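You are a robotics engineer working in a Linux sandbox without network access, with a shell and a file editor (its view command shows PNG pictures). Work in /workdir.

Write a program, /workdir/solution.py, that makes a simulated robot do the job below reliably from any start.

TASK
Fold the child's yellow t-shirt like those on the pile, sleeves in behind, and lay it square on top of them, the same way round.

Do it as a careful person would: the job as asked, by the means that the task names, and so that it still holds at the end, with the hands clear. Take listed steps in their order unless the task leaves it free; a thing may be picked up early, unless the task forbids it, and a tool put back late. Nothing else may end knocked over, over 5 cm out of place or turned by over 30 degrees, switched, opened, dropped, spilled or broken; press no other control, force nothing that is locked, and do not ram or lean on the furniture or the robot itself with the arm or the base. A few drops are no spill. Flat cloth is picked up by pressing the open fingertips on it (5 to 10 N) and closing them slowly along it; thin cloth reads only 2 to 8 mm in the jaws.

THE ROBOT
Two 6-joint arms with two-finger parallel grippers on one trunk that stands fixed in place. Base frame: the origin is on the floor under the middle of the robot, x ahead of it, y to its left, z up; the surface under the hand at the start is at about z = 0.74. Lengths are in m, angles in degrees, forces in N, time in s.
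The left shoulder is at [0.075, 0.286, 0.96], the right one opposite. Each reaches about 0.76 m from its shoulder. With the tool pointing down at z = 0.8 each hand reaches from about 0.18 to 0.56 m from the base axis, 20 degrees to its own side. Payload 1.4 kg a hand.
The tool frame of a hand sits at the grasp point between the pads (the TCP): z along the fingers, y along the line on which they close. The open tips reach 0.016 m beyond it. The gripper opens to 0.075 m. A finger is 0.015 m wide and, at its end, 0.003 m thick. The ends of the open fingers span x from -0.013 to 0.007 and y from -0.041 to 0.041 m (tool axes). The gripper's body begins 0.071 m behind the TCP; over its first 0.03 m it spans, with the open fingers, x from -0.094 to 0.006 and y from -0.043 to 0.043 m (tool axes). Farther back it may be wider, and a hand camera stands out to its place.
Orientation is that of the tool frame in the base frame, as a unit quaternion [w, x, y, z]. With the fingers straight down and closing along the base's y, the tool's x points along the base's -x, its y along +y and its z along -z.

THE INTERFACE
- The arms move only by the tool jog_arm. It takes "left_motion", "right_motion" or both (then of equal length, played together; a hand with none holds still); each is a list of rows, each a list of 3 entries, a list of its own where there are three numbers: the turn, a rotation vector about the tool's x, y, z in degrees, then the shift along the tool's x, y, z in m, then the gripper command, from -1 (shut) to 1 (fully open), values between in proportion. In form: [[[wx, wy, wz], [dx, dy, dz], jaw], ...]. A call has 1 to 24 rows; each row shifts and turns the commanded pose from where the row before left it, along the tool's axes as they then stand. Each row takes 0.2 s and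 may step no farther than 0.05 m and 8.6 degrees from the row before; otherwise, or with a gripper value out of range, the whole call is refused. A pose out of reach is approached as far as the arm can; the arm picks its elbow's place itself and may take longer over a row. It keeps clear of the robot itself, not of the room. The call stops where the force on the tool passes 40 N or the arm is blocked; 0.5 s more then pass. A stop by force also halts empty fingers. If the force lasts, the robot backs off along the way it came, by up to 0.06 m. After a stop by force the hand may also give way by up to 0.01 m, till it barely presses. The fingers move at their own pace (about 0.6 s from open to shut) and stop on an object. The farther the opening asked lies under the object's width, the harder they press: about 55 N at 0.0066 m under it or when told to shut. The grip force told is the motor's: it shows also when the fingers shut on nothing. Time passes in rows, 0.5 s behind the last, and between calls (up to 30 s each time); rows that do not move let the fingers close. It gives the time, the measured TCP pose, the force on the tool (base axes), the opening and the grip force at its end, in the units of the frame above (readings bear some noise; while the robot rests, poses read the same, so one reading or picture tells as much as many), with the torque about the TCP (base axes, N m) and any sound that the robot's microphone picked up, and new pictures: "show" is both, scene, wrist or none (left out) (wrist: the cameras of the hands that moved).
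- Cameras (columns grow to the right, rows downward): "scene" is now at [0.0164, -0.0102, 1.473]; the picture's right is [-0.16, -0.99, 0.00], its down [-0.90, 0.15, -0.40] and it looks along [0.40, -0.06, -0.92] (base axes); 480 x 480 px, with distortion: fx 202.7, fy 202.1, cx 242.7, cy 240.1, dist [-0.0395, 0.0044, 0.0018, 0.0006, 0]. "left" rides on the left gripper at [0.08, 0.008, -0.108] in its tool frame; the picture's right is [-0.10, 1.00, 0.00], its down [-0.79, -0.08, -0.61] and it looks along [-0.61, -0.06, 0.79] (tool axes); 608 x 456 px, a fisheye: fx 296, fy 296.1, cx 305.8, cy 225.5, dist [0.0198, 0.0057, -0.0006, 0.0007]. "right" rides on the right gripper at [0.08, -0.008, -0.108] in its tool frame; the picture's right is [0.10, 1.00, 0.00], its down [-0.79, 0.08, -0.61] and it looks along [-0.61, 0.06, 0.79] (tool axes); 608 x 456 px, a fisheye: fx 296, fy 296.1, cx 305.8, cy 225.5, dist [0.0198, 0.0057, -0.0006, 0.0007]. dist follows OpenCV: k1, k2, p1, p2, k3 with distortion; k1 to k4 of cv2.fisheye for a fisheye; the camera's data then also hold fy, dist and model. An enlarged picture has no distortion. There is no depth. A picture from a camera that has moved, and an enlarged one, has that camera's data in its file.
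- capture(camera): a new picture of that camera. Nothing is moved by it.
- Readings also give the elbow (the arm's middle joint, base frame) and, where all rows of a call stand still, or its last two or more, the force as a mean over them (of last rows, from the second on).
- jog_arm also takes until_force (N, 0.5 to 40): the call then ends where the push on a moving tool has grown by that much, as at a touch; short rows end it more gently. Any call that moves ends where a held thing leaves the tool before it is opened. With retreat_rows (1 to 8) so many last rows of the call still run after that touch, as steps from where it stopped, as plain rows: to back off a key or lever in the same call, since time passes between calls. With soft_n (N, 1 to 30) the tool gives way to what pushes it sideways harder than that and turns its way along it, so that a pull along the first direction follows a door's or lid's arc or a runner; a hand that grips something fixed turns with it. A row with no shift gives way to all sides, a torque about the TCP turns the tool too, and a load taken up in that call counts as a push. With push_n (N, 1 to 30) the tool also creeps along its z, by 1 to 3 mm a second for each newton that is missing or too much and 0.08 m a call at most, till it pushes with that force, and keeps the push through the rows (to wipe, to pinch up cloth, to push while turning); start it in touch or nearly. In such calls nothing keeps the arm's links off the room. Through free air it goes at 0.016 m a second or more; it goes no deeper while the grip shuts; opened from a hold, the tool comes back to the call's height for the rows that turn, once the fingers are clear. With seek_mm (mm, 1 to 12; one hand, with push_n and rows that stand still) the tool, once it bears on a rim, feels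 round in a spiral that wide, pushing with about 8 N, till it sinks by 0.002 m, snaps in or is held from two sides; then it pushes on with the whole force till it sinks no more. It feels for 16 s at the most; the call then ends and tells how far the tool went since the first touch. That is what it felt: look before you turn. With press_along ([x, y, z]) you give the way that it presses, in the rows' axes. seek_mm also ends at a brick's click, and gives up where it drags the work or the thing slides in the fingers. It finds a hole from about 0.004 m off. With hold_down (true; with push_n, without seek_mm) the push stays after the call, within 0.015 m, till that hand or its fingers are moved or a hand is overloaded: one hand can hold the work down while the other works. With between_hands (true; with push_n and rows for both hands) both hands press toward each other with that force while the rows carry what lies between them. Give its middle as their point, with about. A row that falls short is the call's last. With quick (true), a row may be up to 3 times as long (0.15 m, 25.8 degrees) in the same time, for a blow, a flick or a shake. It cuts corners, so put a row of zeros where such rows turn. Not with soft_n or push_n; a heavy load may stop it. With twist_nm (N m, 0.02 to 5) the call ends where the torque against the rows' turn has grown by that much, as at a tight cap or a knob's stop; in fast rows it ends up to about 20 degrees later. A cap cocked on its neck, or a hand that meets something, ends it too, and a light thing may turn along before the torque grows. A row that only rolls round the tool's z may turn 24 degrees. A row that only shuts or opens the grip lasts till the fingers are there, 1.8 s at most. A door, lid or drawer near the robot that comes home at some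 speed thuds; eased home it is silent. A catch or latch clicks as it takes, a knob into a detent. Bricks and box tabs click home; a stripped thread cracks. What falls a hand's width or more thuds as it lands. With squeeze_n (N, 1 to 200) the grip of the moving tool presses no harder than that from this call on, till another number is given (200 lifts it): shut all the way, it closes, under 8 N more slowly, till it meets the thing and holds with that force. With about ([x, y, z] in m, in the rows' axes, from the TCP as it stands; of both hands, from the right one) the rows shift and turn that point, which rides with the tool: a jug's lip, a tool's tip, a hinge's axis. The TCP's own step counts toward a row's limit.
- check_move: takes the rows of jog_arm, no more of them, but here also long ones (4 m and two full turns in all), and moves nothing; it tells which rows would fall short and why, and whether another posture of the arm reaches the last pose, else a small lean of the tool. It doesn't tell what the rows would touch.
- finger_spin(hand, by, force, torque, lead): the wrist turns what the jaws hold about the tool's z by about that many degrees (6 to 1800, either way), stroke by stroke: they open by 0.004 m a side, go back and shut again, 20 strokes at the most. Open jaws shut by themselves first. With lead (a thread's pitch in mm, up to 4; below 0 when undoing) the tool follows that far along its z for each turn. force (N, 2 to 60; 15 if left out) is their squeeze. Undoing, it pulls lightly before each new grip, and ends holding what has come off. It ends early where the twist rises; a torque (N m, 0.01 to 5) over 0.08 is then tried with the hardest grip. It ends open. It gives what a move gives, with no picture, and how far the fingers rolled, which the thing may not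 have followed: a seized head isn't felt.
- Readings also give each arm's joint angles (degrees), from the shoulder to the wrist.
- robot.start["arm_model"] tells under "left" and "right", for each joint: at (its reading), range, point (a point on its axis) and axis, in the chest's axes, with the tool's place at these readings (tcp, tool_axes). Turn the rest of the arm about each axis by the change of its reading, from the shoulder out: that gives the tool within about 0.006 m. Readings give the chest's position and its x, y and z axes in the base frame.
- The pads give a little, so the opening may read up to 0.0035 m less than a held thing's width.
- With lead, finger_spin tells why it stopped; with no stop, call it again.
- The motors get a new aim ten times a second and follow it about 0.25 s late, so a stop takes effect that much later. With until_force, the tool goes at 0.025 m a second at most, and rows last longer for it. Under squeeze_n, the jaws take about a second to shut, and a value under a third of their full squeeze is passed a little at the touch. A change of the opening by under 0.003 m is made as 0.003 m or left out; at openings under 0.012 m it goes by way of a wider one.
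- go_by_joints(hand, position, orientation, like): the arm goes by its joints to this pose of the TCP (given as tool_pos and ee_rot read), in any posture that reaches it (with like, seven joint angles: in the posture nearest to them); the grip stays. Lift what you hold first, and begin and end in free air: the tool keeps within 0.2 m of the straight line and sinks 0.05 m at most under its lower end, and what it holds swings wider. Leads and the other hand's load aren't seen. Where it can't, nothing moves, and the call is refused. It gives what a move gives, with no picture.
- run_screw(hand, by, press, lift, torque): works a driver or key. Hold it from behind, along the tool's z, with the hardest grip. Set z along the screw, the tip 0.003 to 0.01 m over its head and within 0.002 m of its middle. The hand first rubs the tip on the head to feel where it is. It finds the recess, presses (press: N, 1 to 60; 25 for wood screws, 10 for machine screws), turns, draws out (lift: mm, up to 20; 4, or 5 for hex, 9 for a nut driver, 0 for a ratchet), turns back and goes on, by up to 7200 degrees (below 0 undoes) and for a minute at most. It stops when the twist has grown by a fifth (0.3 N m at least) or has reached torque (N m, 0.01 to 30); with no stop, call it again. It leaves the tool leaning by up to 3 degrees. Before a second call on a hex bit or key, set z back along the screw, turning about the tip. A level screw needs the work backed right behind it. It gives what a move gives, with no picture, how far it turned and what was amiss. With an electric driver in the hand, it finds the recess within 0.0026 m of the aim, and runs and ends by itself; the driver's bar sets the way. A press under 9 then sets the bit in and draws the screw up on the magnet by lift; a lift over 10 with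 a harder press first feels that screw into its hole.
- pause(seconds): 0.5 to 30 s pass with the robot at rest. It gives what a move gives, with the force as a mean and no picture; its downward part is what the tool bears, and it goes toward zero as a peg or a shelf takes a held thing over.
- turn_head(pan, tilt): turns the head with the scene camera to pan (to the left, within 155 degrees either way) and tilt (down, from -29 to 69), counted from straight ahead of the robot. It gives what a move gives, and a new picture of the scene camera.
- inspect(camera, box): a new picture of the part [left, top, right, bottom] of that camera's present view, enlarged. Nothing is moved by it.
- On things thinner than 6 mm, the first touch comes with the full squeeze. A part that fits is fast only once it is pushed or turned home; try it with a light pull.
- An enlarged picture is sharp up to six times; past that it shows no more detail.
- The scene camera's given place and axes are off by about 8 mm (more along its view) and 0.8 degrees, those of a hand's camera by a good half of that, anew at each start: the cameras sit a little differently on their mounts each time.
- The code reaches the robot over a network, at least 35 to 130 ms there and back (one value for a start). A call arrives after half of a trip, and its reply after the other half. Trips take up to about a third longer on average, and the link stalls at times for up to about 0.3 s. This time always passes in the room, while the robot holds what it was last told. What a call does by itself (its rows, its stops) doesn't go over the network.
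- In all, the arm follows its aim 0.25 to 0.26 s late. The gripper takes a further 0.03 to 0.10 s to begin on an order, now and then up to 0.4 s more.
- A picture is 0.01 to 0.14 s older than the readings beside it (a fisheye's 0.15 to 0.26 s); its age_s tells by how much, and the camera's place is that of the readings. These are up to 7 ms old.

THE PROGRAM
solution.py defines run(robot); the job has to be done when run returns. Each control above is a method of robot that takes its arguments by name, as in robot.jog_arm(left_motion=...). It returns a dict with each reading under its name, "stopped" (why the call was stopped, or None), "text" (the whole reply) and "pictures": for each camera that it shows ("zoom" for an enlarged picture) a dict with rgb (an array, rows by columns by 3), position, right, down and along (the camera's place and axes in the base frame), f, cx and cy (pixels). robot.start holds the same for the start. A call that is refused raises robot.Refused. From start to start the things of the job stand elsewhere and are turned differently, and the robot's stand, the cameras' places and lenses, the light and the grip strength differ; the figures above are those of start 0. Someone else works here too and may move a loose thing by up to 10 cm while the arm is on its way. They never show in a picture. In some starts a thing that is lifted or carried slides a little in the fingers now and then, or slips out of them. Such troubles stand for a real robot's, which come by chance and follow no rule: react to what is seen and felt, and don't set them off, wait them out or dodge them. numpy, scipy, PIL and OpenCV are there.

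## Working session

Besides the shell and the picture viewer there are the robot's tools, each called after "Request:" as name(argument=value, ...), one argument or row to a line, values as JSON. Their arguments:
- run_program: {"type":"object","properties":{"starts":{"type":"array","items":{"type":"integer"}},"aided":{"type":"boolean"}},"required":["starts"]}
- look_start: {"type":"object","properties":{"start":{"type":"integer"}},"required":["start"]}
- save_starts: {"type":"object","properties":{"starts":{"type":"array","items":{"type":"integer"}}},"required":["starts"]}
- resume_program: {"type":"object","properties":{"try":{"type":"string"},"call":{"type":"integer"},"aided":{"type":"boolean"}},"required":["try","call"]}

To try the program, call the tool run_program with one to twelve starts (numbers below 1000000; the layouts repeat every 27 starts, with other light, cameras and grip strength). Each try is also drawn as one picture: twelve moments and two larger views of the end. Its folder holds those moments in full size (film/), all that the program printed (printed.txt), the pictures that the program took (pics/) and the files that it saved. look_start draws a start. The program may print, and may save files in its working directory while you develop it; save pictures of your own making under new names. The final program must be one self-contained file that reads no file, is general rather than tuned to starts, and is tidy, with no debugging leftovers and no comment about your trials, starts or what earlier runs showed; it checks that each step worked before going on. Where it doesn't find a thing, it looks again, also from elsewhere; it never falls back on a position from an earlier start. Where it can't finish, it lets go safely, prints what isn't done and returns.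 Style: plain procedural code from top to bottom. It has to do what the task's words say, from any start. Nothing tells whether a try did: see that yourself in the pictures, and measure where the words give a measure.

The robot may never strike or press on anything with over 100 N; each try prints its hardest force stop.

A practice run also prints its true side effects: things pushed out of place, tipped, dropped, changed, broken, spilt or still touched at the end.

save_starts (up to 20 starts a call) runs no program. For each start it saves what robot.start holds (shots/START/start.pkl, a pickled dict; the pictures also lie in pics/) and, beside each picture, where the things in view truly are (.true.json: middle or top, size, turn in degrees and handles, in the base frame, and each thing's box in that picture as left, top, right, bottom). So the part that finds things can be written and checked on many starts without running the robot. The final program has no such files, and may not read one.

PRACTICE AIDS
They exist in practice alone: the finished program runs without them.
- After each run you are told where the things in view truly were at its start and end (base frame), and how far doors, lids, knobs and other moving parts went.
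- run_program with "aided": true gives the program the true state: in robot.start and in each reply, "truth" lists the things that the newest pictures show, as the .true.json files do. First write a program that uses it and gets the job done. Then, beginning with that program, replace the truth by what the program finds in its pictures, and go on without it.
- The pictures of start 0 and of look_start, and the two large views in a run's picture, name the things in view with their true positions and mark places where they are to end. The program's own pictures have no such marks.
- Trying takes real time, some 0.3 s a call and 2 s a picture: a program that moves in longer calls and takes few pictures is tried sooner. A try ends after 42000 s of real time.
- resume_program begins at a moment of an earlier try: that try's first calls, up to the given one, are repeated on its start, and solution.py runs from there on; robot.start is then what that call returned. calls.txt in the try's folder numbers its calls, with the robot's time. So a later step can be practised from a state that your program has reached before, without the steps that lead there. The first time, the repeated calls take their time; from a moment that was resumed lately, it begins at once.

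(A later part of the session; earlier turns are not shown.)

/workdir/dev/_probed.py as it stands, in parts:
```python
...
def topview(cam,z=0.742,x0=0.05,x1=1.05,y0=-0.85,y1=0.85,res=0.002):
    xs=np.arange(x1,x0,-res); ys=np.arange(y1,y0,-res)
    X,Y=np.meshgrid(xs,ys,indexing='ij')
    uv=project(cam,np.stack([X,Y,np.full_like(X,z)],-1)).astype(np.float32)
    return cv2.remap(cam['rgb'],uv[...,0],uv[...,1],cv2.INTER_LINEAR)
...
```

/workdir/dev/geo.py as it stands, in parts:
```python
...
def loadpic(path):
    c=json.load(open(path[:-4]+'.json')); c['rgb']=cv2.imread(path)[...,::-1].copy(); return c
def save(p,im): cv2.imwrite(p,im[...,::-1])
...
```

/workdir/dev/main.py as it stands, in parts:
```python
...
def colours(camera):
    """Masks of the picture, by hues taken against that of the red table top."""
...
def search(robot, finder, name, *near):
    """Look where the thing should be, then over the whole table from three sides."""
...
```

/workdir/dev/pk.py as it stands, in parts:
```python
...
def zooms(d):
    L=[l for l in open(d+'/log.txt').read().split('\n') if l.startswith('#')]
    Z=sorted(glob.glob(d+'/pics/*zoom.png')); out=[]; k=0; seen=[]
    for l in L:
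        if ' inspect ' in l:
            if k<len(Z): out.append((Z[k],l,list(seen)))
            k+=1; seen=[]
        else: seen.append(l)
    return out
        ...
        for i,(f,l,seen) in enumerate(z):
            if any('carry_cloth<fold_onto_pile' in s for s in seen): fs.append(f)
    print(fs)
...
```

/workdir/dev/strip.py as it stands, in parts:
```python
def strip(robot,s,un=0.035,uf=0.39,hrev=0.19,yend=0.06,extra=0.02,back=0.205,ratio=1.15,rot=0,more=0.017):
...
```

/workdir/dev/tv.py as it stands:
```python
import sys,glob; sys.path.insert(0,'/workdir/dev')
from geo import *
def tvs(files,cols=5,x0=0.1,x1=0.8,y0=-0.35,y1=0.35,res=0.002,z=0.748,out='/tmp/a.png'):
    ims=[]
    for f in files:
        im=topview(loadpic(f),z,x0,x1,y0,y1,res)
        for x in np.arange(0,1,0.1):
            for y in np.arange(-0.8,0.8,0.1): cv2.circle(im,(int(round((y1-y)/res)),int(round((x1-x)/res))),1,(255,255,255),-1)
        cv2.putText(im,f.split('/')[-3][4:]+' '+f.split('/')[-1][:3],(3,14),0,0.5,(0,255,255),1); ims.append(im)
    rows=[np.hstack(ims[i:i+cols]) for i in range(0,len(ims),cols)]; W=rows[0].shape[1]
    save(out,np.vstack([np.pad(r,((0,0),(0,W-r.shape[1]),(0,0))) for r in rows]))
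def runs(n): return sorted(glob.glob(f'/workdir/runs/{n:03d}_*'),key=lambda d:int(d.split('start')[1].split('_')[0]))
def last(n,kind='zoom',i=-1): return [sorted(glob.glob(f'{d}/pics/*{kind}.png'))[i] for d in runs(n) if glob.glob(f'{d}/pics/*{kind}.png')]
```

Request:
run_program(
  starts=[0,10,12,17,18,19,21,23,11,24],
  aided=true,
)

```text
start 0: the program ran to its end; ended at 254 s after 150 calls; force stops 3, the hardest at 40 N; side effects: tee pile was pushed out of place; picture: runs/027_start0/film.png
truly, at the start (base frame, m): yellow t-shirt middle [0.4, -0.06, 0.742], its own corners (two of the hem, then the upper outer ends) [[0.169, 0.107, 0.742], [0.168, -0.226, 0.742], [0.514, -0.313, 0.743], [0.515, 0.192, 0.743]], the middle of its top edge [0.603, -0.06, 0.742], 100% lying open
truly, at the end (base frame, m): yellow t-shirt middle [0.459, 0.246, 0.748], its own corners (two of the hem, then the upper outer ends) [[0.208, 0.219, 0.742], [0.436, 0.221, 0.751], [0.435, 0.19, 0.751], [0.5, 0.276, 0.741]], the middle of its top edge [0.648, 0.181, 0.742], 50% lying open; folded white t-shirt middle [0.348, -0.283, 0.75], turned -31.0 degrees; folded teal t-shirt middle [0.351, -0.25, 0.771], turned -13.0 degrees
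FAIL a move ended short (no way there)

start 10: the program ran to its end; ended at 101 s after 62 calls; force stops 0; side effects: tee pile was pushed out of place; picture: runs/027_start10/film.png
truly, at the start (base frame, m): yellow t-shirt middle [0.556, 0.097, 0.742], its own corners (two of the hem, then the upper outer ends) [[0.318, 0.254, 0.742], [0.332, -0.078, 0.742], [0.681, -0.15, 0.743], [0.66, 0.354, 0.742]], the middle of its top edge [0.759, 0.106, 0.742], 100% lying open; folded teal t-shirt middle [0.554, -0.328, 0.771], turned -111.0 degrees; folded white t-shirt middle [0.563, -0.325, 0.75], turned -114.0 degrees
truly, at the end (base frame, m): yellow t-shirt middle [0.516, 0.264, 0.749], its own corners (two of the hem, then the upper outer ends) [[0.297, 0.304, 0.742], [0.467, 0.221, 0.755], [0.487, 0.165, 0.741], [0.655, 0.36, 0.742]], the middle of its top edge [0.708, 0.232, 0.742], 42% lying open
FAIL the pile can't be made out

start 12: the program ran to its end; ended at 92 s after 52 calls; force stops 0; side effects: tee pile was pushed out of place; picture: runs/027_start12/film.png
truly, at the start (base frame, m): yellow t-shirt middle [0.419, -0.058, 0.742], its own corners (two of the hem, then the upper outer ends) [[0.202, 0.127, 0.742], [0.175, -0.204, 0.742], [0.513, -0.318, 0.743], [0.554, 0.185, 0.743]], the middle of its top edge [0.621, -0.074, 0.742], 100% lying open; folded teal t-shirt middle [0.321, -0.515, 0.771], turned -104.0 degrees; folded white t-shirt middle [0.331, -0.515, 0.75], turned -106.0 degrees
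truly, at the end (base frame, m): yellow t-shirt middle [0.472, 0.238, 0.749], its own corners (two of the hem, then the upper outer ends) [[0.241, 0.202, 0.742], [0.437, 0.251, 0.746], [0.452, 0.167, 0.757], [0.519, 0.251, 0.741]], the middle of its top edge [0.646, 0.154, 0.742], 51% lying open; folded teal t-shirt middle [0.324, -0.27, 0.771], turned -55.0 degrees; folded white t-shirt middle [0.331, -0.271, 0.75], turned -57.0 degrees
FAIL a move ended short (no way there)

start 17: the program ran to its end; ended at 260 s after 144 calls; force stops 1, the hardest at 40 N; side effects: none; picture: runs/027_start17/film.png
truly, at the start (base frame, m): yellow t-shirt middle [0.509, -0.107, 0.742], its own corners (two of the hem, then the upper outer ends) [[0.292, 0.078, 0.742], [0.265, -0.254, 0.742], [0.603, -0.367, 0.743], [0.644, 0.136, 0.743]], the middle of its top edge [0.711, -0.123, 0.742], 100% lying open; folded teal t-shirt middle [0.529, -0.51, 0.771], turned -82.0 degrees; folded white t-shirt middle [0.54, -0.5, 0.75], turned -84.0 degrees
truly, at the end (base frame, m): yellow t-shirt middle [0.479, 0.27, 0.751], its own corners (two of the hem, then the upper outer ends) [[0.26, 0.189, 0.743], [0.428, 0.236, 0.756], [0.455, 0.171, 0.742], [0.598, 0.316, 0.741]], the middle of its top edge [0.655, 0.23, 0.75], 41% lying open; folded teal t-shirt middle [0.512, -0.509, 0.771], turned -75.0 degrees

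start 18: the program ran to its end; ended at 399 s after 231 calls; force stops 0; side effects: tee pile was pushed out of place; picture: runs/027_start18/film.png
truly, at the start (base frame, m): yellow t-shirt middle [0.512, -0.112, 0.742], its own corners (two of the hem, then the upper outer ends) [[0.287, 0.063, 0.742], [0.275, -0.27, 0.742], [0.617, -0.369, 0.743], [0.636, 0.136, 0.743]], the middle of its top edge [0.715, -0.12, 0.742], 100% lying open; folded teal t-shirt middle [0.532, -0.52, 0.771], turned -110.0 degrees; folded white t-shirt middle [0.541, -0.518, 0.75], turned -112.0 degrees
truly, at the end (base frame, m): yellow t-shirt middle [0.485, 0.243, 0.747], its own corners (two of the hem, then the upper outer ends) [[0.25, 0.154, 0.742], [0.451, 0.235, 0.769], [0.505, 0.19, 0.752], [0.594, 0.244, 0.741]], the middle of its top edge [0.666, 0.207, 0.742], 55% lying open; folded teal t-shirt middle [0.347, -0.12, 0.771], turned -35.0 degrees; folded white t-shirt middle [0.348, -0.123, 0.75], turned -36.0 degrees
FAIL a move ended short (no way there)

start 19: the program ran to its end; ended at 387 s after 219 calls; force stops 4, the hardest at 42 N; side effects: tee pile was pushed out of place; picture: runs/027_start19/film.png
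truly, at the start (base frame, m): yellow t-shirt middle [0.477, 0.081, 0.742], its own corners (two of the hem, then the upper outer ends) [[0.243, 0.244, 0.742], [0.248, -0.088, 0.742], [0.595, -0.169, 0.743], [0.588, 0.335, 0.743]], the middle of its top edge [0.68, 0.084, 0.742], 100% lying open; folded teal t-shirt middle [0.538, -0.354, 0.771], turned -65.0 degrees; folded white t-shirt middle [0.545, -0.348, 0.75], turned -68.0 degrees
truly, at the end (base frame, m): yellow t-shirt middle [0.485, 0.264, 0.749], its own corners (two of the hem, then the upper outer ends) [[0.235, 0.245, 0.742], [0.452, 0.202, 0.761], [0.465, 0.185, 0.747], [0.58, 0.363, 0.742]], the middle of its top edge [0.674, 0.205, 0.744], 40% lying open; folded teal t-shirt middle [0.376, -0.188, 0.771], turned -28.0 degrees; folded white t-shirt middle [0.379, -0.183, 0.75], turned -29.0 degrees
FAIL a move ended short (no way there)

start 21: the program ran to its end; ended at 61 s after 38 calls; force stops 2, the hardest at 45 N; side effects: tee pile is still touched; picture: runs/027_start21/film.png
truly, at the start (base frame, m): yellow t-shirt middle [0.421, -0.022, 0.742], its own corners (two of the hem, then the upper outer ends) [[0.18, 0.13, 0.742], [0.201, -0.202, 0.742], [0.551, -0.266, 0.743], [0.52, 0.237, 0.743]], the middle of its top edge [0.624, -0.009, 0.742], 100% lying open; folded teal t-shirt middle [0.333, -0.381, 0.771], turned -83.0 degrees; folded white t-shirt middle [0.345, -0.372, 0.75], turned -86.0 degrees
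truly, at the end (base frame, m): yellow t-shirt middle [0.459, 0.245, 0.748], its own corners (two of the hem, then the upper outer ends) [[0.202, 0.194, 0.742], [0.441, 0.199, 0.75], [0.452, 0.206, 0.753], [0.515, 0.297, 0.741]], the middle of its top edge [0.642, 0.168, 0.745], 50% lying open; folded white t-shirt middle [0.339, -0.325, 0.75], turned -74.0 degrees; folded teal t-shirt middle [0.329, -0.334, 0.771], turned -74.0 degrees
FAIL a move ended short (no way there)

start 23: the program ran to its end; ended at 40 s after 25 calls; force stops 0; side effects: none; picture: runs/027_start23/film.png
truly, at the start (base frame, m): yellow t-shirt middle [0.484, 0.096, 0.742], its own corners (two of the hem, then the upper outer ends) [[0.258, 0.27, 0.742], [0.247, -0.062, 0.742], [0.59, -0.16, 0.743], [0.607, 0.344, 0.743]], the middle of its top edge [0.687, 0.089, 0.742], 100% lying open; folded teal t-shirt middle [0.366, -0.262, 0.771], turned -80.0 degrees; folded white t-shirt middle [0.377, -0.25, 0.75], turned -83.0 degrees
truly, at the end (base frame, m): yellow t-shirt middle [0.49, 0.263, 0.749], its own corners (two of the hem, then the upper outer ends) [[0.244, 0.288, 0.742], [0.451, 0.218, 0.758], [0.483, 0.166, 0.742], [0.602, 0.363, 0.742]], the middle of its top edge [0.664, 0.17, 0.746], 42% lying open; folded white t-shirt middle [0.379, -0.275, 0.75], turned -74.0 degrees; folded teal t-shirt middle [0.37, -0.285, 0.771], turned -71.0 degrees
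FAIL a move ended short (no way there)

start 11: the program ran to its end; ended at 329 s after 189 calls; force stops 0; side effects: none; picture: runs/027_start11/film.png
truly, at the start (base frame, m): yellow t-shirt middle [0.444, -0.122, 0.742], its own corners (two of the hem, then the upper outer ends) [[0.21, 0.041, 0.742], [0.215, -0.292, 0.742], [0.562, -0.373, 0.743], [0.555, 0.132, 0.743]], the middle of its top edge [0.647, -0.119, 0.742], 100% lying open; folded teal t-shirt middle [0.414, -0.578, 0.771], turned -70.0 degrees; folded white t-shirt middle [0.423, -0.569, 0.75], turned -72.0 degrees
truly, at the end (base frame, m): yellow t-shirt middle [0.459, 0.245, 0.75], its own corners (two of the hem, then the upper outer ends) [[0.238, 0.194, 0.742], [0.419, 0.24, 0.76], [0.438, 0.189, 0.759], [0.512, 0.212, 0.741]], the middle of its top edge [0.603, 0.185, 0.766], 50% lying open; folded teal t-shirt middle [0.421, -0.567, 0.771], turned -66.0 degrees; folded white t-shirt middle [0.428, -0.572, 0.75], turned -67.0 degrees

start 24: the program ran to its end; ended at 142 s after 85 calls; force stops 0; side effects: tee pile was pushed out of place; picture: runs/027_start24/film.png
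truly, at the start (base frame, m): yellow t-shirt middle [0.409, -0.022, 0.742], its own corners (two of the hem, then the upper outer ends) [[0.174, 0.139, 0.742], [0.182, -0.193, 0.742], [0.53, -0.271, 0.743], [0.518, 0.233, 0.743]], the middle of its top edge [0.612, -0.017, 0.742], 100% lying open; folded teal t-shirt middle [0.411, -0.443, 0.771], turned -114.0 degrees; folded white t-shirt middle [0.42, -0.438, 0.75], turned -116.0 degrees
truly, at the end (base frame, m): yellow t-shirt middle [0.457, 0.247, 0.748], its own corners (two of the hem, then the upper outer ends) [[0.199, 0.201, 0.742], [0.447, 0.184, 0.754], [0.443, 0.194, 0.755], [0.511, 0.295, 0.741]], the middle of its top edge [0.644, 0.193, 0.742], 47% lying open; folded teal t-shirt middle [0.328, -0.166, 0.771], turned -22.0 degrees; folded white t-shirt middle [0.331, -0.164, 0.75], turned -26.0 degrees
FAIL a move ended short (no way there)
```

```bash
cd /workdir; cat > dev/pl.py <<'E'
import sys,re,glob
from tv import runs
for d in runs(int(sys.argv[1])):
    if len(sys.argv)>2 and d.split('start')[1] not in sys.argv[2:]: continue
    print('==',d.split('/')[-1]); fit=''; flags=''
    for l in open(d+'/log.txt'):
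        l=l.replace('np.float64','').replace('array','').replace("'",'').strip()
        if 'STOP' in l: flags+=' STOP'+l.split()[0]
        if 'TEXT' in l: flags+=' short'
        if '> hand_error' in l: fit=re.sub(r'\s+',' ',re.sub(r'[(),]','',l[14:]))[:64]
        if '> push_pile' in l: print('  ',re.sub(r'[(,] ',' ',l[13:-1]).replace('True ',''),fit.split(' ',1)[1],flags,end=' '); flags=''
        if '> look_at_pile' in l: print(re.sub(r'\s+',' ',re.sub(r'[(),]','',l[15:]).replace('err ntdeg','E')))
        if 'BROUGHT' in l or 'Unfinished' in l and 'raise' not in l or l.startswith('END'): print('  ',l,flags)
E
python3 dev/pl.py 27 0 10 12 17 21 23 24
```

```text
== 027_start0
   rFw(-15,0)@90/-6/12.0 ok [-6. -0. -3.] [-0.4 -0.3 4.3] [1. 0.53]  [ 0.336 -0.418 61.883] E [ 7. -4.] 2.6
   rFw(20,-0)@0/-3/19.0 ok [ 1. -8. -5.] [-0.9 -0.4 5.4] [1. 0.68]  [ 0.393 -0.225 97.887] E [ 2. -31.] -4.0
   rFw(20,-0)@0/0/8.0 ok [ 4. -3. -7.] [-0.2 -1.3 5.3] [0.99 0.64]  [ 0.393 -0.144 95.535] E [ 0. -11.] -2.4
   rFw(0,0)@90/4/3.0 ok [ 1. -3. -1.] [-0.3 -0.6 4.3] [1. 0.57]  [ 0.35 -0.163 98.134] E [12. 18.] 10.9
   rFw(20,-0)@180/6/2.5 ok [-3. 1. -1.] [ 4.4 -4.1 4.1] [1. 0.56]  [ 0.351 -0.179 96.208] E [-8. -0.] 8.6
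   rFw(20,-0)@0/6/3.5 ok [ 0. -4. -2.] [-1.2 -3.1 4.7] [1. 0.54]  [ 0.365 -0.129 92.365] E [ 17. -10.] 10.9
   rFw(0,0)@180/4/1.5 ok [-1. -1. 1.] [ 4.3 -4.6 4.3] [1. 0.74]  [ 0.367 -0.145 90.745] E [0. 2.] 3.1
   BROUGHT 
[ 0.366 -0.144 90.484]
   rFw(25,-0)@180/0/9.0 ok [-2. 1. -3.] [ 3.8 -3.3 4.1] [1. 0.62]  [ 0.362 -0.23 91.608] E [-4. -5.] 1.1
   rFw(25,-0)@180/6/8.0 ok [-1. -3. -4.] [ 6.7 -2.4 3.4] [1. 0.48]  STOP#107 [ 0.362 -0.234 92.839] E [-72. -21.] 34.9
   rFw(25,-0)@180/6/9.0 ok [-1. -2. -4.] [ 5.8 -2.7 3.3] [1. 0.48]  STOP#116 [ 0.36 -0.242 94.984] E [-77. -26.] 40.0
   rFw(25,-0)@180/6/9.0 ok [ 0. -2. -3.] [ 6.5 -1.9 3.3] [1. 0.46]  [ 0.332 -0.331 85.936] E [ 7. -3.] 28.9
   rFw(25,-0)@0/4/7.0 ok [-3. -5. -4.] [-2.1 -2.2 4.7] [0.98 0.65]  STOP#135 [ 0.332 -0.332 86.004] E [-69. -14.] 22.2
   <run_path>.Unfinished: a move ended short (no way there)  short short short short
   END 254.1 1158  short short short short
== 027_start10
   rFw(0,0)@270/-7/5.0 ok [-10. 4. 3.] [1.2 0.2 0. ] [1. 0.52]  [ 0.525 -0.365 -2.117] E [-3. -4.] -7.5
   rFw(-15,0)@90/-2/6.0 ok [-5. 13. 8.] [2.3 1.2 0.9] [1. 0.43]  [ 0.52 -0.299 6.719] E [6. 2.] 0.8
   rFw(-15,0)@90/-4/24.0 ok [-7. 12. 7.] [1.4 1.3 0.6] [1. 0.41]  [ 0.373 -0.127 75.88 ] E [3. 7.] 5.0
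   rFw(0,0)@180/-5/1.5 ok [-7. 3. 1.] [0.2 0.1 0.9] [1. 0.42]     <run_path>.Unfinished: the pile cant be made out 
   END 100.7 635 
== 027_start12
   rFw(20,-0)@90/2/10.0 ok [ 2. 15. -2.] [ 2.7 -0.6 3. ] [1. 0.72]  [ 0.343 -0.401 -28.389] E [7. 9.] -0.7
   rFw(20,-0)@90/-8/14.0 ok [-1. 16. -4.] [0.4 0.4 2.8] [1. 0.52]  [ 0.317 -0.266 35.452] E [ 7. -5.] -13.9
   <run_path>.Unfinished: a move ended short (no way there)  short short short short
   END 91.4 889  short short short short
== 027_start17
   rF(-15,-19)@90/-4/4.5 ok [ 7. 21. 2.] [ 1.4 -1.3 -0.4] [1. 0.46]  short [ 0.514 -0.421 19.197] E [21. -4.] -1.3
   rFw(-15,0)@90/2/14.0 ok [ 9. 18. 0.] [ 2. -1. -1.2] [1. 0.41]  [ 0.49 -0.268 -0.589] E [15. 1.] -0.5
   rFw(-15,0)@90/-6/21.0 ok [ 6. 17. 2.] [ 0.5 -0.9 -1.8] [1. 0.39]  [ 0.346 -0.131 88.951] E [15. 3.] 2.6
   False rFw(20,-0)@180/-1/10.0 BAD [ 6. 17. 2.] [ 0.5 -0.9 -1.8] [1. 0.39]  [ 0.346 -0.131 88.494] E [-99. 10.] -10.8
   rFw(20,-0)@180/-1/10.0 BAD [ 6. 17. 2.] [ 0.5 -0.9 -1.8] [1. 0.39]  [ 0.352 -0.212 85.87 ] E [-19. 3.] -13.0
   rFw(20,-0)@0/0/7.0 ok [16. 12. -7.] [ 0.9 -1. -0.2] [1. 0.56]  [ 0.353 -0.15 86.657] E [-8. 4.] 0.8
   rFw(20,-0)@0/4/1.0 ok [16. 10. -5.] [ 0.6 -0.5 -0.3] [1. 0.57]  [ 0.354 -0.137 85.921] E [ 3. -0.] 2.4
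   BROUGHT 
[ 0.354 -0.137 86.129]
   rFw(25,-0)@180/-3/21.0 ok [-2. 14. 0.] [ 1.2 -0.1 -0.9] [1. 0.46]  [ 0.425 -0.338 114.375] E [9. 2.] -15.3
   rFw(25,-0)@180/3/23.0 ok [ 1. 10. 1.] [ 4.5 -1.9 -3.1] [1. 0.43]  STOP#109 [ 0.466 -0.453 109.22 ] E [-115. -7.] 42.6
   rFw(25,-0)@180/6/7.0 ok [ 2. -3. -1.] [ 3.7 -0.3 0.3] [0.95 0.53]  short [ 0.473 -0.514 90.348] E [-8. -0.] 10.2
   rF(15,-19)@0/6/9.0 ok [12. 18. -4.] [ 1.2 -0.9 -0.9] [1. 0.41]  [ 0.498 -0.451 47.238] E [-18. -10.] -5.7
   rS(47,0)@270/8/5.0 ok [ 4. 18. 0.] [ 3.7 -1.1 0.3] [1. 0.3]  [ 0.513 -0.485 14.78 ] E [-11. -9.] -4.9
   END 259.5 1146 
== 027_start21
   rFw(20,-0)@90/0/15.0 ok [14. 3. 17.] [ 5.4 -0.2 -0.7] [1. 1.01]  STOP#24 [ 0.325 -0.292 7.095] E [-61. 1.] 0.9
   <run_path>.Unfinished: a move ended short (no way there)  STOP#33 short short short short short
   END 61.2 612  STOP#33 short short short short short
== 027_start23
   <run_path>.Unfinished: a move ended short (no way there)  short short short short
   END 40.3 440  short short short short
== 027_start24
   False rFw(20,-0)@90/-2/25.0 BAD [-10. 16. 16.] [ 0.2 -19.1 10.5] [0.79 1.25]  [ 0.416 -0.465 -24.193] E [-233. 77.] -37.0
   rFw(20,-0)@90/-2/25.0 BAD [ 4. 28. 18.] [-23.4 -0.6 -9.1] [0.81 0.59]  [ 0.442 -0.253 15.508] E [-32. 7.] 2.9
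   rFw(-15,0)@90/-8/12.0 ok [ 10. -23. 5.] [-0.3 -0. -0.2] [1. 0.51]  [ 0.341 -0.156 72.589] E [ 15. -25.] -13.6
   rFw(20,-0)@0/-6/1.5 ok [ 12. -17. 7.] [-0.9 0.3 1. ] [1. 0.75]  [ 0.344 -0.143 74.093] E [-2. -0.] -5.5
   rFw(20,-0)@180/-6/1.0 ok [10. -6. -1.] [-1.4 -1.9 -0.6] [1. 0.4]  [ 0.333 -0.179 82.333] E [27. -4.] 3.6
   rFw(20,-0)@180/0/11.0 ok [ 5. -8. 2.] [ 0.1 -4.5 0.3] [1. 0.63]  [ 0.316 -0.291 87.232] E [ 4. -2.] 4.9
   <run_path>.Unfinished: a move ended short (no way there)  short short short short
   END 141.9 707  short short short short
```

```bash
cd /workdir; f(){ awk -v a=$2 -v b=$3 '/^#/{n=substr($1,2)+0} n>=a&&n<=b' runs/027_start$1/log.txt | cut -c1-330 | grep -v "find_"; }; echo == 0; f 0 104 108; f 0 133 136;  f 0 142 147 | head -16; echo == 21; f 21 22 25; f 21 31 35; echo == 23; f 23 13 23
```

```text
== 0
#104 capture hand_error<push_pile<slide_pile t=None real=964
   > hand_error ('right', 'ok', (array([-1., -3., -4.]), array([ 6.7, -2.4,  3.4]), array([1.  , 0.48])))
#105 jog_arm push_pile<slide_pile<return_pile t=182.2 real=967
     r p=[ 0.403 -0.081  0.764] e=[-1. -1.  1.] rot=[ 0. -0.  0.] F=[-2.4, -4.2, 0.2] w=75.0
#106 jog_arm push_pile<slide_pile<return_pile t=183.5 real=971
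     r p=[ 0.405 -0.089  0.763] e=[0. 5. 0.] rot=[ 1. -1.  1.] F=[-1.1, -0.3, 2.4] w=75.0
#107 jog_arm push_pile<slide_pile<return_pile t=184.6 real=974 STOP=stopped in row 3 (right hand): the force on the tool passed its limit at 40 N (the readings are from after the stop); the commanded pose is now the measured one
     r p=[ 0.408 -0.096  0.764] e=[-34. 115.   1.] rot=[ 1.  5. 30.] F=[-2.6, -2.8, 0.7] w=75.0
#108 jog_arm push_pile<slide_pile<return_pile t=186.0 real=977
     r p=[ 0.422 -0.069  0.869] e=[-0.  1. -5.] rot=[0. 1. 0.] F=[2.9, 2.2, 0.0] w=75.0
#133 jog_arm push_pile<slide_pile<return_pile t=233.4 real=1103
     r p=[ 0.292 -0.467  0.766] e=[-1.  2.  2.] rot=[ 1.  0. -0.] F=[-0.6, 0.2, 0.6] w=75.0
#134 jog_arm push_pile<slide_pile<return_pile t=234.5 real=1106
     r p=[ 0.291 -0.463  0.764] e=[-2. -9.  1.] rot=[-2. -0.  1.] F=[-1.3, -11.4, 12.2] w=75.0
#135 jog_arm push_pile<slide_pile<return_pile t=235.6 real=1109 STOP=stopped in row 3 (right hand): the force on the tool passed its limit at 40 N (the readings are from after the stop); the commanded pose is now the measured one
     r p=[ 0.293 -0.459  0.765] e=[ 21. -95.   1.] rot=[-3. -1. 21.] F=[-1.0, 0.0, 3.0] w=75.0
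#136 jog_arm push_pile<slide_pile<return_pile t=237.0 real=1112
     r p=[ 0.285 -0.486  0.87 ] e=[ 4. -1. -5.] rot=[-0. -0. -0.] F=[0.4, 0.3, -0.8] w=75.0
#142 jog_arm push_pile<slide_pile<return_pile t=247.0 real=1137
     r p=[ 0.292 -0.468  0.765] e=[-1.  1.  2.] rot=[0. 0. 0.] F=[-0.8, -1.5, 4.2] w=75.0
#143 jog_arm push_pile<slide_pile<return_pile t=248.2 real=1139
     r p=[ 0.292 -0.464  0.765] e=[ -2. -10.   2.] rot=[-3. -0.  1.] F=[-2.4, -10.8, 10.6] w=75.0
#144 jog_arm push_pile<slide_pile<return_pile t=250.0 real=1145
     r p=[ 0.276 -0.353  0.78 ] e=[ 3. 12. 16.] rot=[ 3.  0. -1.] F=[-1.1, -2.1, 2.2] w=75.0
#145 jog_arm push_pile<slide_pile<return_pile t=251.0 real=1149
     r p=[ 0.275 -0.346  0.778] e=[ 4.  7. 14.] rot=[ 4. -1. -2.] F=[-5.4, -9.7, 17.9] w=75.0
#146 jog_arm push_pile<slide_pile<return_pile t=251.8 real=1152
     r p=[ 0.273 -0.367  0.775] e=[  11.    6. -113.] rot=[-3.  0. -0.] F=[0.6, 0.5, -1.7] w=75.0
     TEXT right hand out of reach, approached as far as the arm can: row 1 (row 1: the arm would meet the robot's body; short by 0.016 m and 0.0 degrees)
#147 jog_arm push_pile<slide_pile<return_pile t=252.6 real=1154
     r p=[ 0.272 -0.367  0.774] e=[  10.    6. -113.] rot=[-4.  0. -0.] F=[0.7, -0.3, -0.8] w=75.0
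     TEXT right hand out of reach, approached as far as the arm can: row 1 (row 1: the arm would meet the robot's body; short by 0.038 m and 1.0 degrees)
== 21
#22 jog_arm push_pile<slide_pile<bring_pile t=39.2 real=549
     r p=[ 0.335 -0.493  0.758] e=[ 1.  1. -6.] rot=[0. 0. 0.] F=[1.2, -2.7, -0.7] w=75.0
#23 jog_arm push_pile<slide_pile<bring_pile t=41.2 real=558
     r p=[ 0.33  -0.424  0.755] e=[  4. -11.  -3.] rot=[-3. -1. -0.] F=[-1.2, -7.8, 7.1] w=74.7
#24 jog_arm push_pile<slide_pile<bring_pile t=42.3 real=563 STOP=stopped in row 3 (right hand): the force on the tool passed its limit at 40 N (the readings are from after the stop); the commanded pose is now the measured one
     r p=[ 0.328 -0.405  0.756] e=[  9. -63.   1.] rot=[-1. -1. -0.] F=[-0.8, 0.7, 1.0] w=75.0
#25 jog_arm push_pile<slide_pile<bring_pile t=43.7 real=566
     r p=[ 0.337 -0.439  0.864] e=[ 6. -4. -2.] rot=[-1. -1. -0.] F=[-0.4, -0.5, -0.5] w=75.0
#31 jog_arm push_pile<slide_pile<bring_pile t=55.0 real=592
     r p=[ 0.267 -0.159  0.765] e=[-2.  0.  1.] rot=[-0.  0.  0.] F=[-0.3, 1.0, 0.4] w=75.0
#32 jog_arm push_pile<slide_pile<bring_pile t=56.2 real=595
     r p=[ 0.271 -0.174  0.76 ] e=[ 1.  0. -4.] rot=[ 0. -0. -0.] F=[0.2, 0.8, -1.5] w=75.0
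#33 jog_arm push_pile<slide_pile<bring_pile t=58.2 real=600 STOP=stopped in row 7 (right hand): the force on the tool passed its limit at 45 N (the readings are from after the stop); the commanded pose is now the measured one
     r p=[ 0.264 -0.229  0.759] e=[ 1. 58. -1.] rot=[  5.   1. -11.] F=[-1.2, 5.9, 15.0] w=74.7
     TEXT right hand out of reach, approached as far as the arm can: row 6 (row 6: the arm would meet the robot's body; short by 0.006 m and 1.0 degrees)
#34 jog_arm push_pile<slide_pile<bring_pile t=58.9 real=602
     r p=[ 0.264 -0.23   0.759] e=[  15.  -26. -110.] rot=[ 0.  0. -0.] F=[0.5, 5.4, 12.1] w=74.7
     TEXT right hand out of reach, approached as far as the arm can: row 1 (row 1: the arm would meet the robot's body; short by 0.032 m and 0.0 degrees)
#35 jog_arm push_pile<slide_pile<bring_pile t=59.7 real=605
     r p=[ 0.264 -0.229  0.76 ] e=[  15.  -26. -109.] rot=[ 0. -0. -0.] F=[1.0, 2.7, 0.4] w=75.0
     TEXT right hand out of reach, approached as far as the arm can: row 1 (row 1: the arm would meet the robot's body; short by 0.034 m and 0.0 degrees)
== 23
#13 inspect look<slide_pile<bring_pile t=None real=385
#14 jog_arm reach_over<push_pile<slide_pile t=30.7 real=404
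     r p=[ 0.277 -0.138  0.849] e=[ 7. -1.  1.] rot=[ 0. -0. -2.] F=[0.4, -0.3, 0.7] w=75.0
#15 pause reach_over<push_pile<slide_pile t=31.8 real=408
     l p=[0.154 0.601 0.997] F=[-0.6, -1.0, 0.0]
     r p=[ 0.279 -0.138  0.849] F=[0.2, 0.2, 1.4]
#16 capture hand_error<push_pile<slide_pile t=None real=410
   > hand_error ('right', 'ok', (array([  0., -17.,   7.]), array([-4.4,  4.2, -2.3]), array([1. , 0.5])))
#17 jog_arm push_pile<slide_pile<bring_pile t=33.6 real=415
     r p=[ 0.266 -0.13   0.766] e=[-3. -3.  2.] rot=[-1.  1. -0.] F=[-1.3, 0.1, 0.4] w=75.0
#18 jog_arm push_pile<slide_pile<bring_pile t=34.8 real=418
     r p=[ 0.272 -0.142  0.761] e=[ 0. -0. -4.] rot=[ 0. -0.  0.] F=[0.4, 1.6, -0.8] w=75.0
#19 jog_arm push_pile<slide_pile<bring_pile t=36.0 real=423
     r p=[ 0.268 -0.164  0.758] e=[-1.  0. -2.] rot=[-0.  1. -1.] F=[-0.2, 1.6, 0.5] w=75.0
#20 jog_arm push_pile<slide_pile<bring_pile t=37.0 real=429
     r p=[ 0.267 -0.178  0.759] e=[ 2. -0.  1.] rot=[-0. -1.  0.] F=[-0.3, 2.9, 3.6] w=75.0
#21 jog_arm push_pile<slide_pile<bring_pile t=37.8 real=432
     r p=[ 0.267 -0.162  0.763] e=[   9.  -12. -106.] rot=[ 1. -0.  2.] F=[0.6, -0.3, -0.8] w=75.0
     TEXT right hand out of reach, approached as far as the arm can: row 1 (row 1: the arm would meet the robot's body; short by 0.018 m and 0.0 degrees)
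#22 jog_arm push_pile<slide_pile<bring_pile t=38.6 real=434
     r p=[ 0.266 -0.162  0.767] e=[   8.  -12. -102.] rot=[ 0. -0.  1.] F=[0.3, -0.4, -1.5] w=75.0
     TEXT right hand out of reach, approached as far as the arm can: row 1 (row 1: the arm would meet the robot's body; short by 0.033 m and 1.0 degrees)
#23 jog_arm push_pile<slide_pile<bring_pile t=39.5 real=437
     r p=[ 0.266 -0.163  0.767] e=[   8.  -13. -102.] rot=[ 0. -0.  1.] F=[0.3, -0.7, -1.9] w=75.0
     TEXT right hand out of reach, approached as far as the arm can: row 1 (row 1: the arm would meet the robot's body; short by 0.035 m and 1.0 degrees)
```

```bash
cd /workdir; grep -E "capture|BAD" runs/027_start24/log.txt | head -8 | cut -c1-100; ls runs/027_start24/pics runs/027_start17/pics runs/027_start10/pics runs/027_start21/pics| grep -E "right.png|start|zoom.png" | tr '\n' ' '; tail -32 runs/027_start10/log.txt | cut -c1-200 | head -24
```

```text
#6 capture hand_error<take t=None real=35
#16 capture hand_error<push_pile<slide_pile t=None real=369
   > hand_error ('right', 'BAD', (array([-10.,  16.,  16.]), array([  0.2, -19.1,  10.5]), array([0.
#21 capture hand_error<push_pile<slide_pile t=None real=396
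   > hand_error ('right', 'BAD', (array([ 4., 28., 18.]), array([-23.4,  -0.6,  -9.1]), array([0.81,
#33 capture hand_error<push_pile<slide_pile t=None real=481
#44 capture hand_error<push_pile<slide_pile t=None real=545
#54 capture hand_error<push_pile<slide_pile t=None real=590
runs/027_start10/pics: 000_right.png 003_zoom.png 015_zoom.png 016_zoom.png 020_right.png 029_zoom.png 033_right.png 042_zoom.png 046_right.png 057_zoom.png 061_right.png 070_zoom.png 072_zoom.png 074_zoom.png 076_zoom.png 077_zoom.png runs/027_start17/pics: 000_right.png 003_zoom.png 021_zoom.png 022_zoom.png 026_right.png 035_zoom.png 039_right.png 049_zoom.png 053_right.png 064_zoom.png 068_right.png 071_zoom.png 075_right.png 085_zoom.png 088_right.png 097_zoom.png 100_right.png 109_zoom.png 110_zoom.png 111_zoom.png 115_right.png 126_zoom.png 130_right.png 138_zoom.png 141_right.png 150_zoom.png 154_right.png 162_zoom.png 165_right.png 173_zoom.png 174_zoom.png runs/027_start21/pics: 000_right.png 003_zoom.png 020_zoom.png 021_zoom.png 025_right.png 034_zoom.png 038_right.png 047_zoom.png runs/027_start24/pics: 000_right.png 003_zoom.png 015_zoom.png 016_zoom.png 020_right.png 022_zoom.png 026_right.png 037_zoom.png 041_right.png 051_zoom.png 055_right.png 064_zoom.png 068_right.png 077_zoom.png 081_right.png 091_zoom.png 094_right.png 106_zoom.png    > push_pile (True, 'rFw(0,0)@180/-5/1.5')
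#55 inspect look<search<look_at_pile t=None real=620
   > find_pile None
#56 turn_head turn_head<search<look_at_pile t=97.3 real=623
#57 inspect look<search<look_at_pile t=None real=624
   > find_pile None
#58 turn_head turn_head<search<look_at_pile t=99.1 real=629
#59 inspect look<search<look_at_pile t=None real=630
   > find_pile None
#60 turn_head turn_head<search<look_at_pile t=100.7 real=633
#61 inspect look<search<look_at_pile t=None real=634
   > find_pile None
FAIL Traceback (most recent call last):
  File "solution.py", line 847, in run
    try: job(robot)
         ~~~^^^^^^^
  File "solution.py", line 791, in run
    pile = bring_pile(robot, home, {"hem": np.array([max(0.375, shirt["hem"][0] + 0.075), 0.035]), "heading": LANE})
  File "solution.py", line 755, in bring_pile
    return slide_pile(robot, home, home, find_pile, goal, misfit, strip["hem"])
  File "solution.py", line 741, in slide_pile
    pile = look_at_pile(robot, finder, slid(pile["place"], *push) if pushed else pile["place"])
  File "solution.py", line 828, in w
    r = f(*a, **k); note('   >', name, show(r, a)); return r
```

```bash
cd /workdir; cat > /tmp/t.py <<'E'
import sys; sys.path.insert(0,'/workdir/dev')
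from tv import *; import main as M
fs=['24/pics/020_right','24/pics/026_right','17/pics/068_right','21/pics/025_right','10/pics/061_right','10/pics/057_zoom','10/pics/070_zoom','0/pics/'+sorted(os.path.basename(f)[:-4] for f in glob.glob('runs/027_start0/pics/*right.png'))[3]] if (os:=__import__('os')) else 0
ims=[]
for f in fs:
    c=loadpic('runs/027_start'+f+'.png'); m=M.colours(c); im=c['rgb'].copy()
    for k,col in (('teal',(0,255,255)),('red',(255,0,255))):
        cv2.drawContours(im,cv2.findContours(m[k].astype(np.uint8),cv2.RETR_LIST,cv2.CHAIN_APPROX_NONE)[0],-1,col,1)
    im=cv2.resize(im,(480,360)); cv2.putText(im,f,(3,14),0,0.5,(255,255,0),1); ims.append(im)
save('/tmp/a.png',np.vstack([np.hstack(ims[:4]),np.hstack(ims[4:])]))
E
python3 /tmp/t.py
```

```text
(no output)
```

View /tmp/a.png

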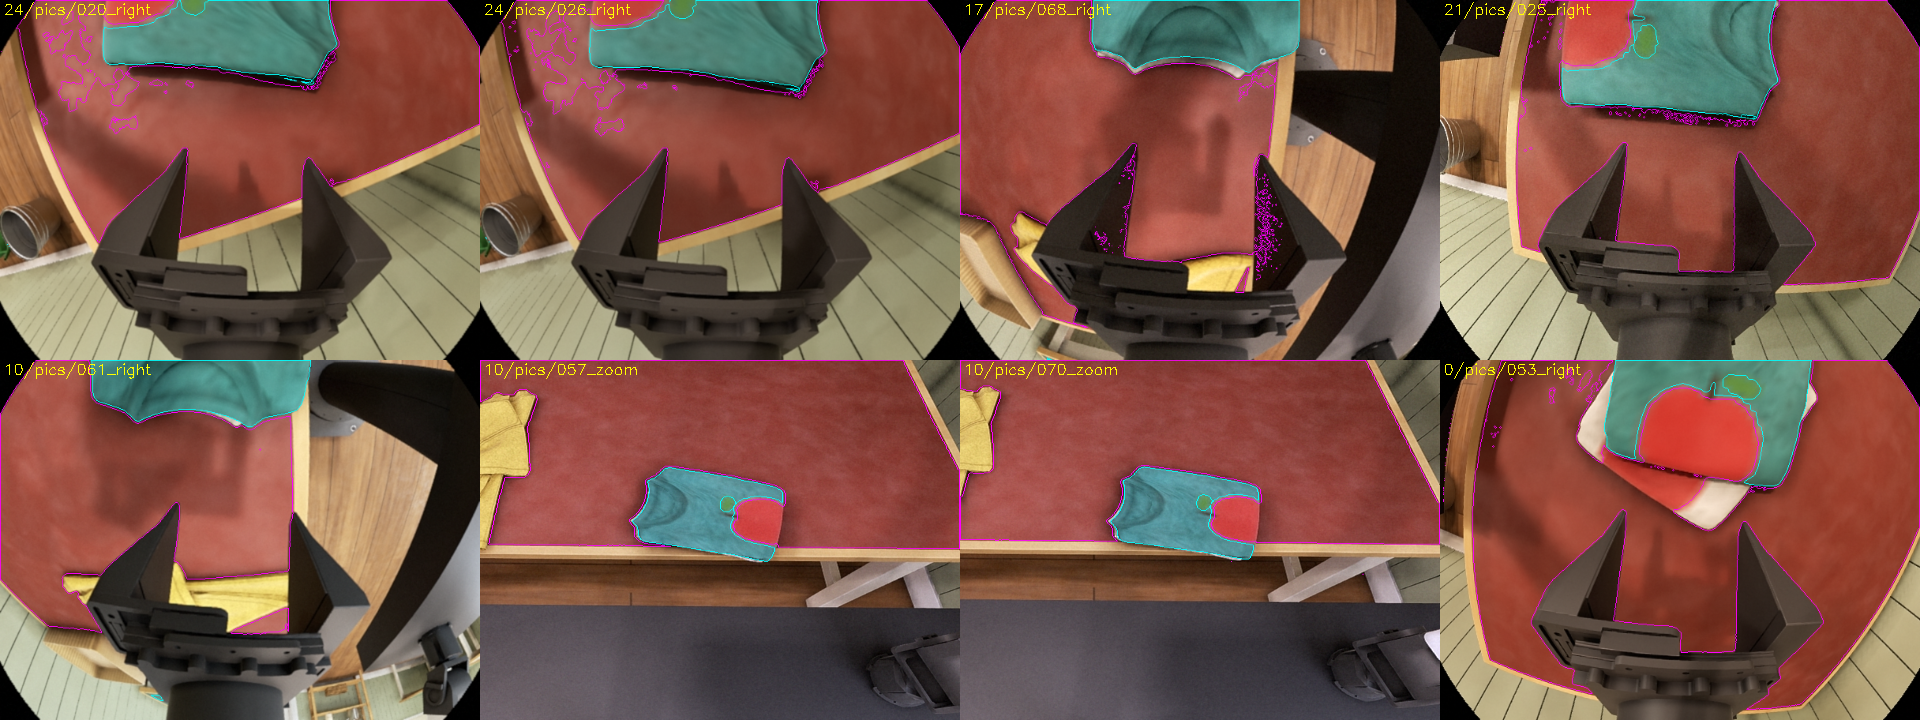

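```bash
cd /workdir; cat > dev/seq.py <<'E'
import sys,re; sys.path.insert(0,'/workdir/dev')
from tv import *
n=int(sys.argv[1]); ss=sys.argv[2:] or [d.split('start')[1] for d in runs(n)]; rows=[]; W=14
for s in ss:
    d=f'/workdir/runs/{n:03d}_start{s}'; Z=sorted(glob.glob(d+'/pics/*zoom.png')); k=-1; lab='home'; ims=[]
    for l in open(d+'/log.txt'):
        if ' inspect ' in l: k+=1
        if '> push_pile' in l: lab=l.split("'")[1]
        if 'carry_cloth<fold_onto' in l: lab='fold'
        m=re.search(r"find_(loaded_)?pile \{'place': \[(.*?)\]",l)
        if m and lab and k<len(Z):
            x,y,h=eval(m.group(2)); r=0.0024
            im=topview(loadpic(Z[k]),0.765,x-0.165,x+0.165,y-0.165,y+0.165,r)[:137,:137].copy()
            for i,t in enumerate((s+' '+lab.split('@')[0],'@'+lab.split('@')[-1])): cv2.putText(im,t,(2,10+122*i),0,0.38,(0,255,255),1)
            ims.append(im); lab=None
    if ims: rows.append(np.hstack((ims+[ims[0]*0]*W)[:W]))
save('/tmp/a.png',np.vstack(rows))
E
python3 dev/seq.py 27;  python3 dev/pl.py 27 18 19 11 | sed 's/ok.*\]  / /'
```

```text
== 027_start11
   rFw(-15,0)@90/4/18.0  short [ 0.432 -0.403 -34.805] E [19. 3.] -1.2
   rFw(0,0)@90/-4/23.0  [ 0.431 -0.183 34.01 ] E [5. 2.] 1.1
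   rFw(20,-0)@270/-4/2.0  [ 0.447 -0.204 38.001] E [ 6. -0.] -1.9
   rFw(-15,0)@90/-6/8.0  [ 0.366 -0.145 73.255] E [ 19. -10.] -0.1
   rFw(0,0)@90/-8/1.5  [ 0.341 -0.135 81.269] E [12. -5.] -0.8
   rFw(20,-0)@180/-6/6.0  [ 0.333 -0.213 97.955] E [ 14. -17.] -9.7
   rFw(20,-0)@180/2/13.0  [ 0.34 -0.352 85.158] E [9. 7.] 1.5
   rFw(20,-0)@0/0/20.0  [ 0.355 -0.152 86.113] E [0. 2.] 1.0
   BROUGHT 
[ 0.355 -0.152 86.116]
   rFw(25,-0)@180/-2/24.0  [ 0.396 -0.391 101.703] E [5. 1.] -10.8
   rFw(25,-0)@180/2/6.0  [ 0.402 -0.458 102.405] E [ 7. -4.] 7.3
   rFw(15,-0)@180/6/11.0  [ 0.401 -0.584 70.987] E [ 6. 30.] 17.0
   rF(25,18)@180/6/4.5  short [ 0.371 -0.607 57.111] E [ -8. -16.] 5.9
   rFw(15,-0)@0/3/6.0  [ 0.399 -0.575 58.993] E [-17. -3.] 15.1
   rFw(25,-0)@0/6/3.0  [ 0.425 -0.539 57.213] E [14. 3.] 11.4
   rF(15,19)@180/6/4.5  [ 0.397 -0.558 43.001] E [-11. -9.] 5.6
   rS(47,0)@270/8/3.5  [ 0.409 -0.582 22.46 ] E [-8. -5.] 0.1
   END 328.6 1264 
== 027_start18
   rF(-15,-36)@90/-8/6.0  short [ 0.525 -0.48 17.03 ] E [8. 6.] 2.3
   False rF(-15,-36)@90/-4/9.0 BAD [-24. -17. 18.] [ -0.6 3. -13.2] [0.64 0.94]  [ 0.525 -0.48 16.747] E [-87. 20.] -26.2
   rF(-15,-19)@90/0/6.0  [ 0.512 -0.413 12.247] E [ 8. -7.] -4.5
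   rFw(-15,0)@90/0/15.0  [ 0.469 -0.256 16.08 ] E [13. 9.] 3.8
   rFw(-15,0)@90/-6/15.0  [ 0.353 -0.168 85.661] E [9. 7.] 4.7
   rFw(20,-0)@0/2/2.0  [ 0.353 -0.151 88.115] E [-4. 1.] 4.8
   rFw(20,-0)@0/5/1.5  [ 0.353 -0.138 88.102] E [-1. 1.] 5.2
   rFw(0,0)@180/5/1.5  [ 0.354 -0.167 86.397] E [14. 4.] 3.5
   BROUGHT 
[ 0.355 -0.167 86.424]
   rFw(25,-0)@180/-5/5.0  [ 0.347 -0.234 92.239] E [ 14. -16.] -11.5
   rFw(25,-0)@180/3/8.0  [ 0.347 -0.326 88.084] E [10. 13.] 14.4
   rFw(25,-0)@180/5/4.0  [ 0.341 -0.378 84.326] E [12. 4.] 10.1
   rFw(25,-0)@0/2/17.0  [ 0.369 -0.2 73.707] E [ 7. 23.] 9.1
   rFw(15,-0)@180/3/4.0  [ 0.353 -0.251 73.751] E [14. 5.] 9.3
   rFw(25,-0)@0/2/8.0  [ 0.37 -0.175 69.094] E [-3. 11.] 4.6
   lF(25,18)@180/6/2.5  short [ 0.36 -0.179 67.969] E [-16. -8.] 10.4
   rFw(25,-0)@0/0/6.0  [ 0.382 -0.121 70.008] E [3. 1.] 2.0
   lF(25,18)@180/5/4.5  short [ 0.355 -0.145 60.726] E [ -8. -14.] 6.3
   rFw(25,-0)@90/8/1.0  [ 0.354 -0.145 60.229] E [-10. -0.] 5.3
   rFw(25,-0)@90/8/1.0  [ 0.351 -0.143 58.278] E [-6. -0.] 3.8
   rFw(25,-0)@90/8/1.0  [ 0.346 -0.137 54.479] E [-2. -2.] 2.0
   <run_path>.Unfinished: a move ended short (no way there)  short short short short
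   END 398.8 1551  short short short short
== 027_start19
   rFw(-15,0)@90/2/8.0  [ 0.501 -0.288 14.017] E [8. 7.] 2.5
   rFw(-15,0)@90/-4/15.0  [ 0.411 -0.174 59.461] E [1. 5.] 1.5
   rFw(-15,0)@90/-6/6.0  [ 0.343 -0.152 85.434] E [12. -4.] -0.4
   False rFw(20,-0)@180/0/13.0 BAD [ -2. -13. 10.] [-1.6 3.3 1.8] [1. 0.49]  [ 0.343 -0.152 85.575] E [-130. 0.] 0.1
   rFw(20,-0)@180/-3/4.0  [ 0.335 -0.198 90.674] E [ 6. -9.] -3.8
   False rFw(20,-0)@180/5/6.0 BAD [14. -5. -0.] [-2.8 -1.2 0.8] [1. 0.5]  [ 0.336 -0.199 90.413] E [-58. -10.] 19.8
   rFw(20,-0)@180/2/8.0 BAD [14. -5. -0.] [-2.8 -1.2 0.8] [1. 0.5]  [ 0.33 -0.293 91.373] E [15. 3.] 9.9
   rFw(20,-0)@0/3/4.5  [ 0.329 -0.245 86.947] E [2. 5.] 5.6
   False rFw(20,-0)@180/6/2.5 BAD [-3. -7. 6.] [ 0.9 -1.3 3.3] [1. 0.45]  [ 0.329 -0.245 87.193] E [-25. -2.] 11.4
   rFw(20,-0)@180/6/3.0 BAD [-3. -7. 6.] [ 0.9 -1.3 3.3] [1. 0.45]  [ 0.322 -0.293 78.654] E [18. 4.] 4.8
   rFw(20,-0)@0/2/9.0  STOP#105 [ 0.329 -0.254 80.765] E [-51. -0.] 12.1
   rFw(20,-0)@0/2/8.0  STOP#114 [ 0.333 -0.209 79.574] E [-35. 4.] 7.7
   rFw(20,-0)@0/0/6.0  [ 0.339 -0.155 81.39 ] E [-6. 4.] 1.8
   BROUGHT 
[ 0.339 -0.156 81.036]
   rFw(25,-0)@180/-3/9.0  [ 0.327 -0.254 86.617] E [ 6. -15.] -14.5
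   rFw(25,-0)@180/2/6.0  [ 0.321 -0.315 81.662] E [1. 1.] 1.7
   rFw(25,-0)@0/2/15.0  STOP#155 [ 0.324 -0.296 83.934] E [-129. -16.] 19.0
   rFw(25,-0)@180/0/12.0  [ 0.315 -0.423 83.766] E [8. 5.] -0.2
   rFw(25,-0)@0/2/23.0  STOP#177 [ 0.363 -0.225 63.572] E [-29. 14.] 5.4
   rFw(25,-0)@0/3/3.0  [ 0.373 -0.201 60.482] E [-5. 3.] 3.6
   rFw(25,-0)@0/3/0.5  [ 0.373 -0.2 60.393] E [-4. 0.] 1.0
   rFw(25,-0)@0/3/0.5  [ 0.374 -0.198 60.661] E [-3. 0.] 1.4
   <run_path>.Unfinished: a move ended short (no way there)  short short short short
   END 387.2 1375  short short short short
```

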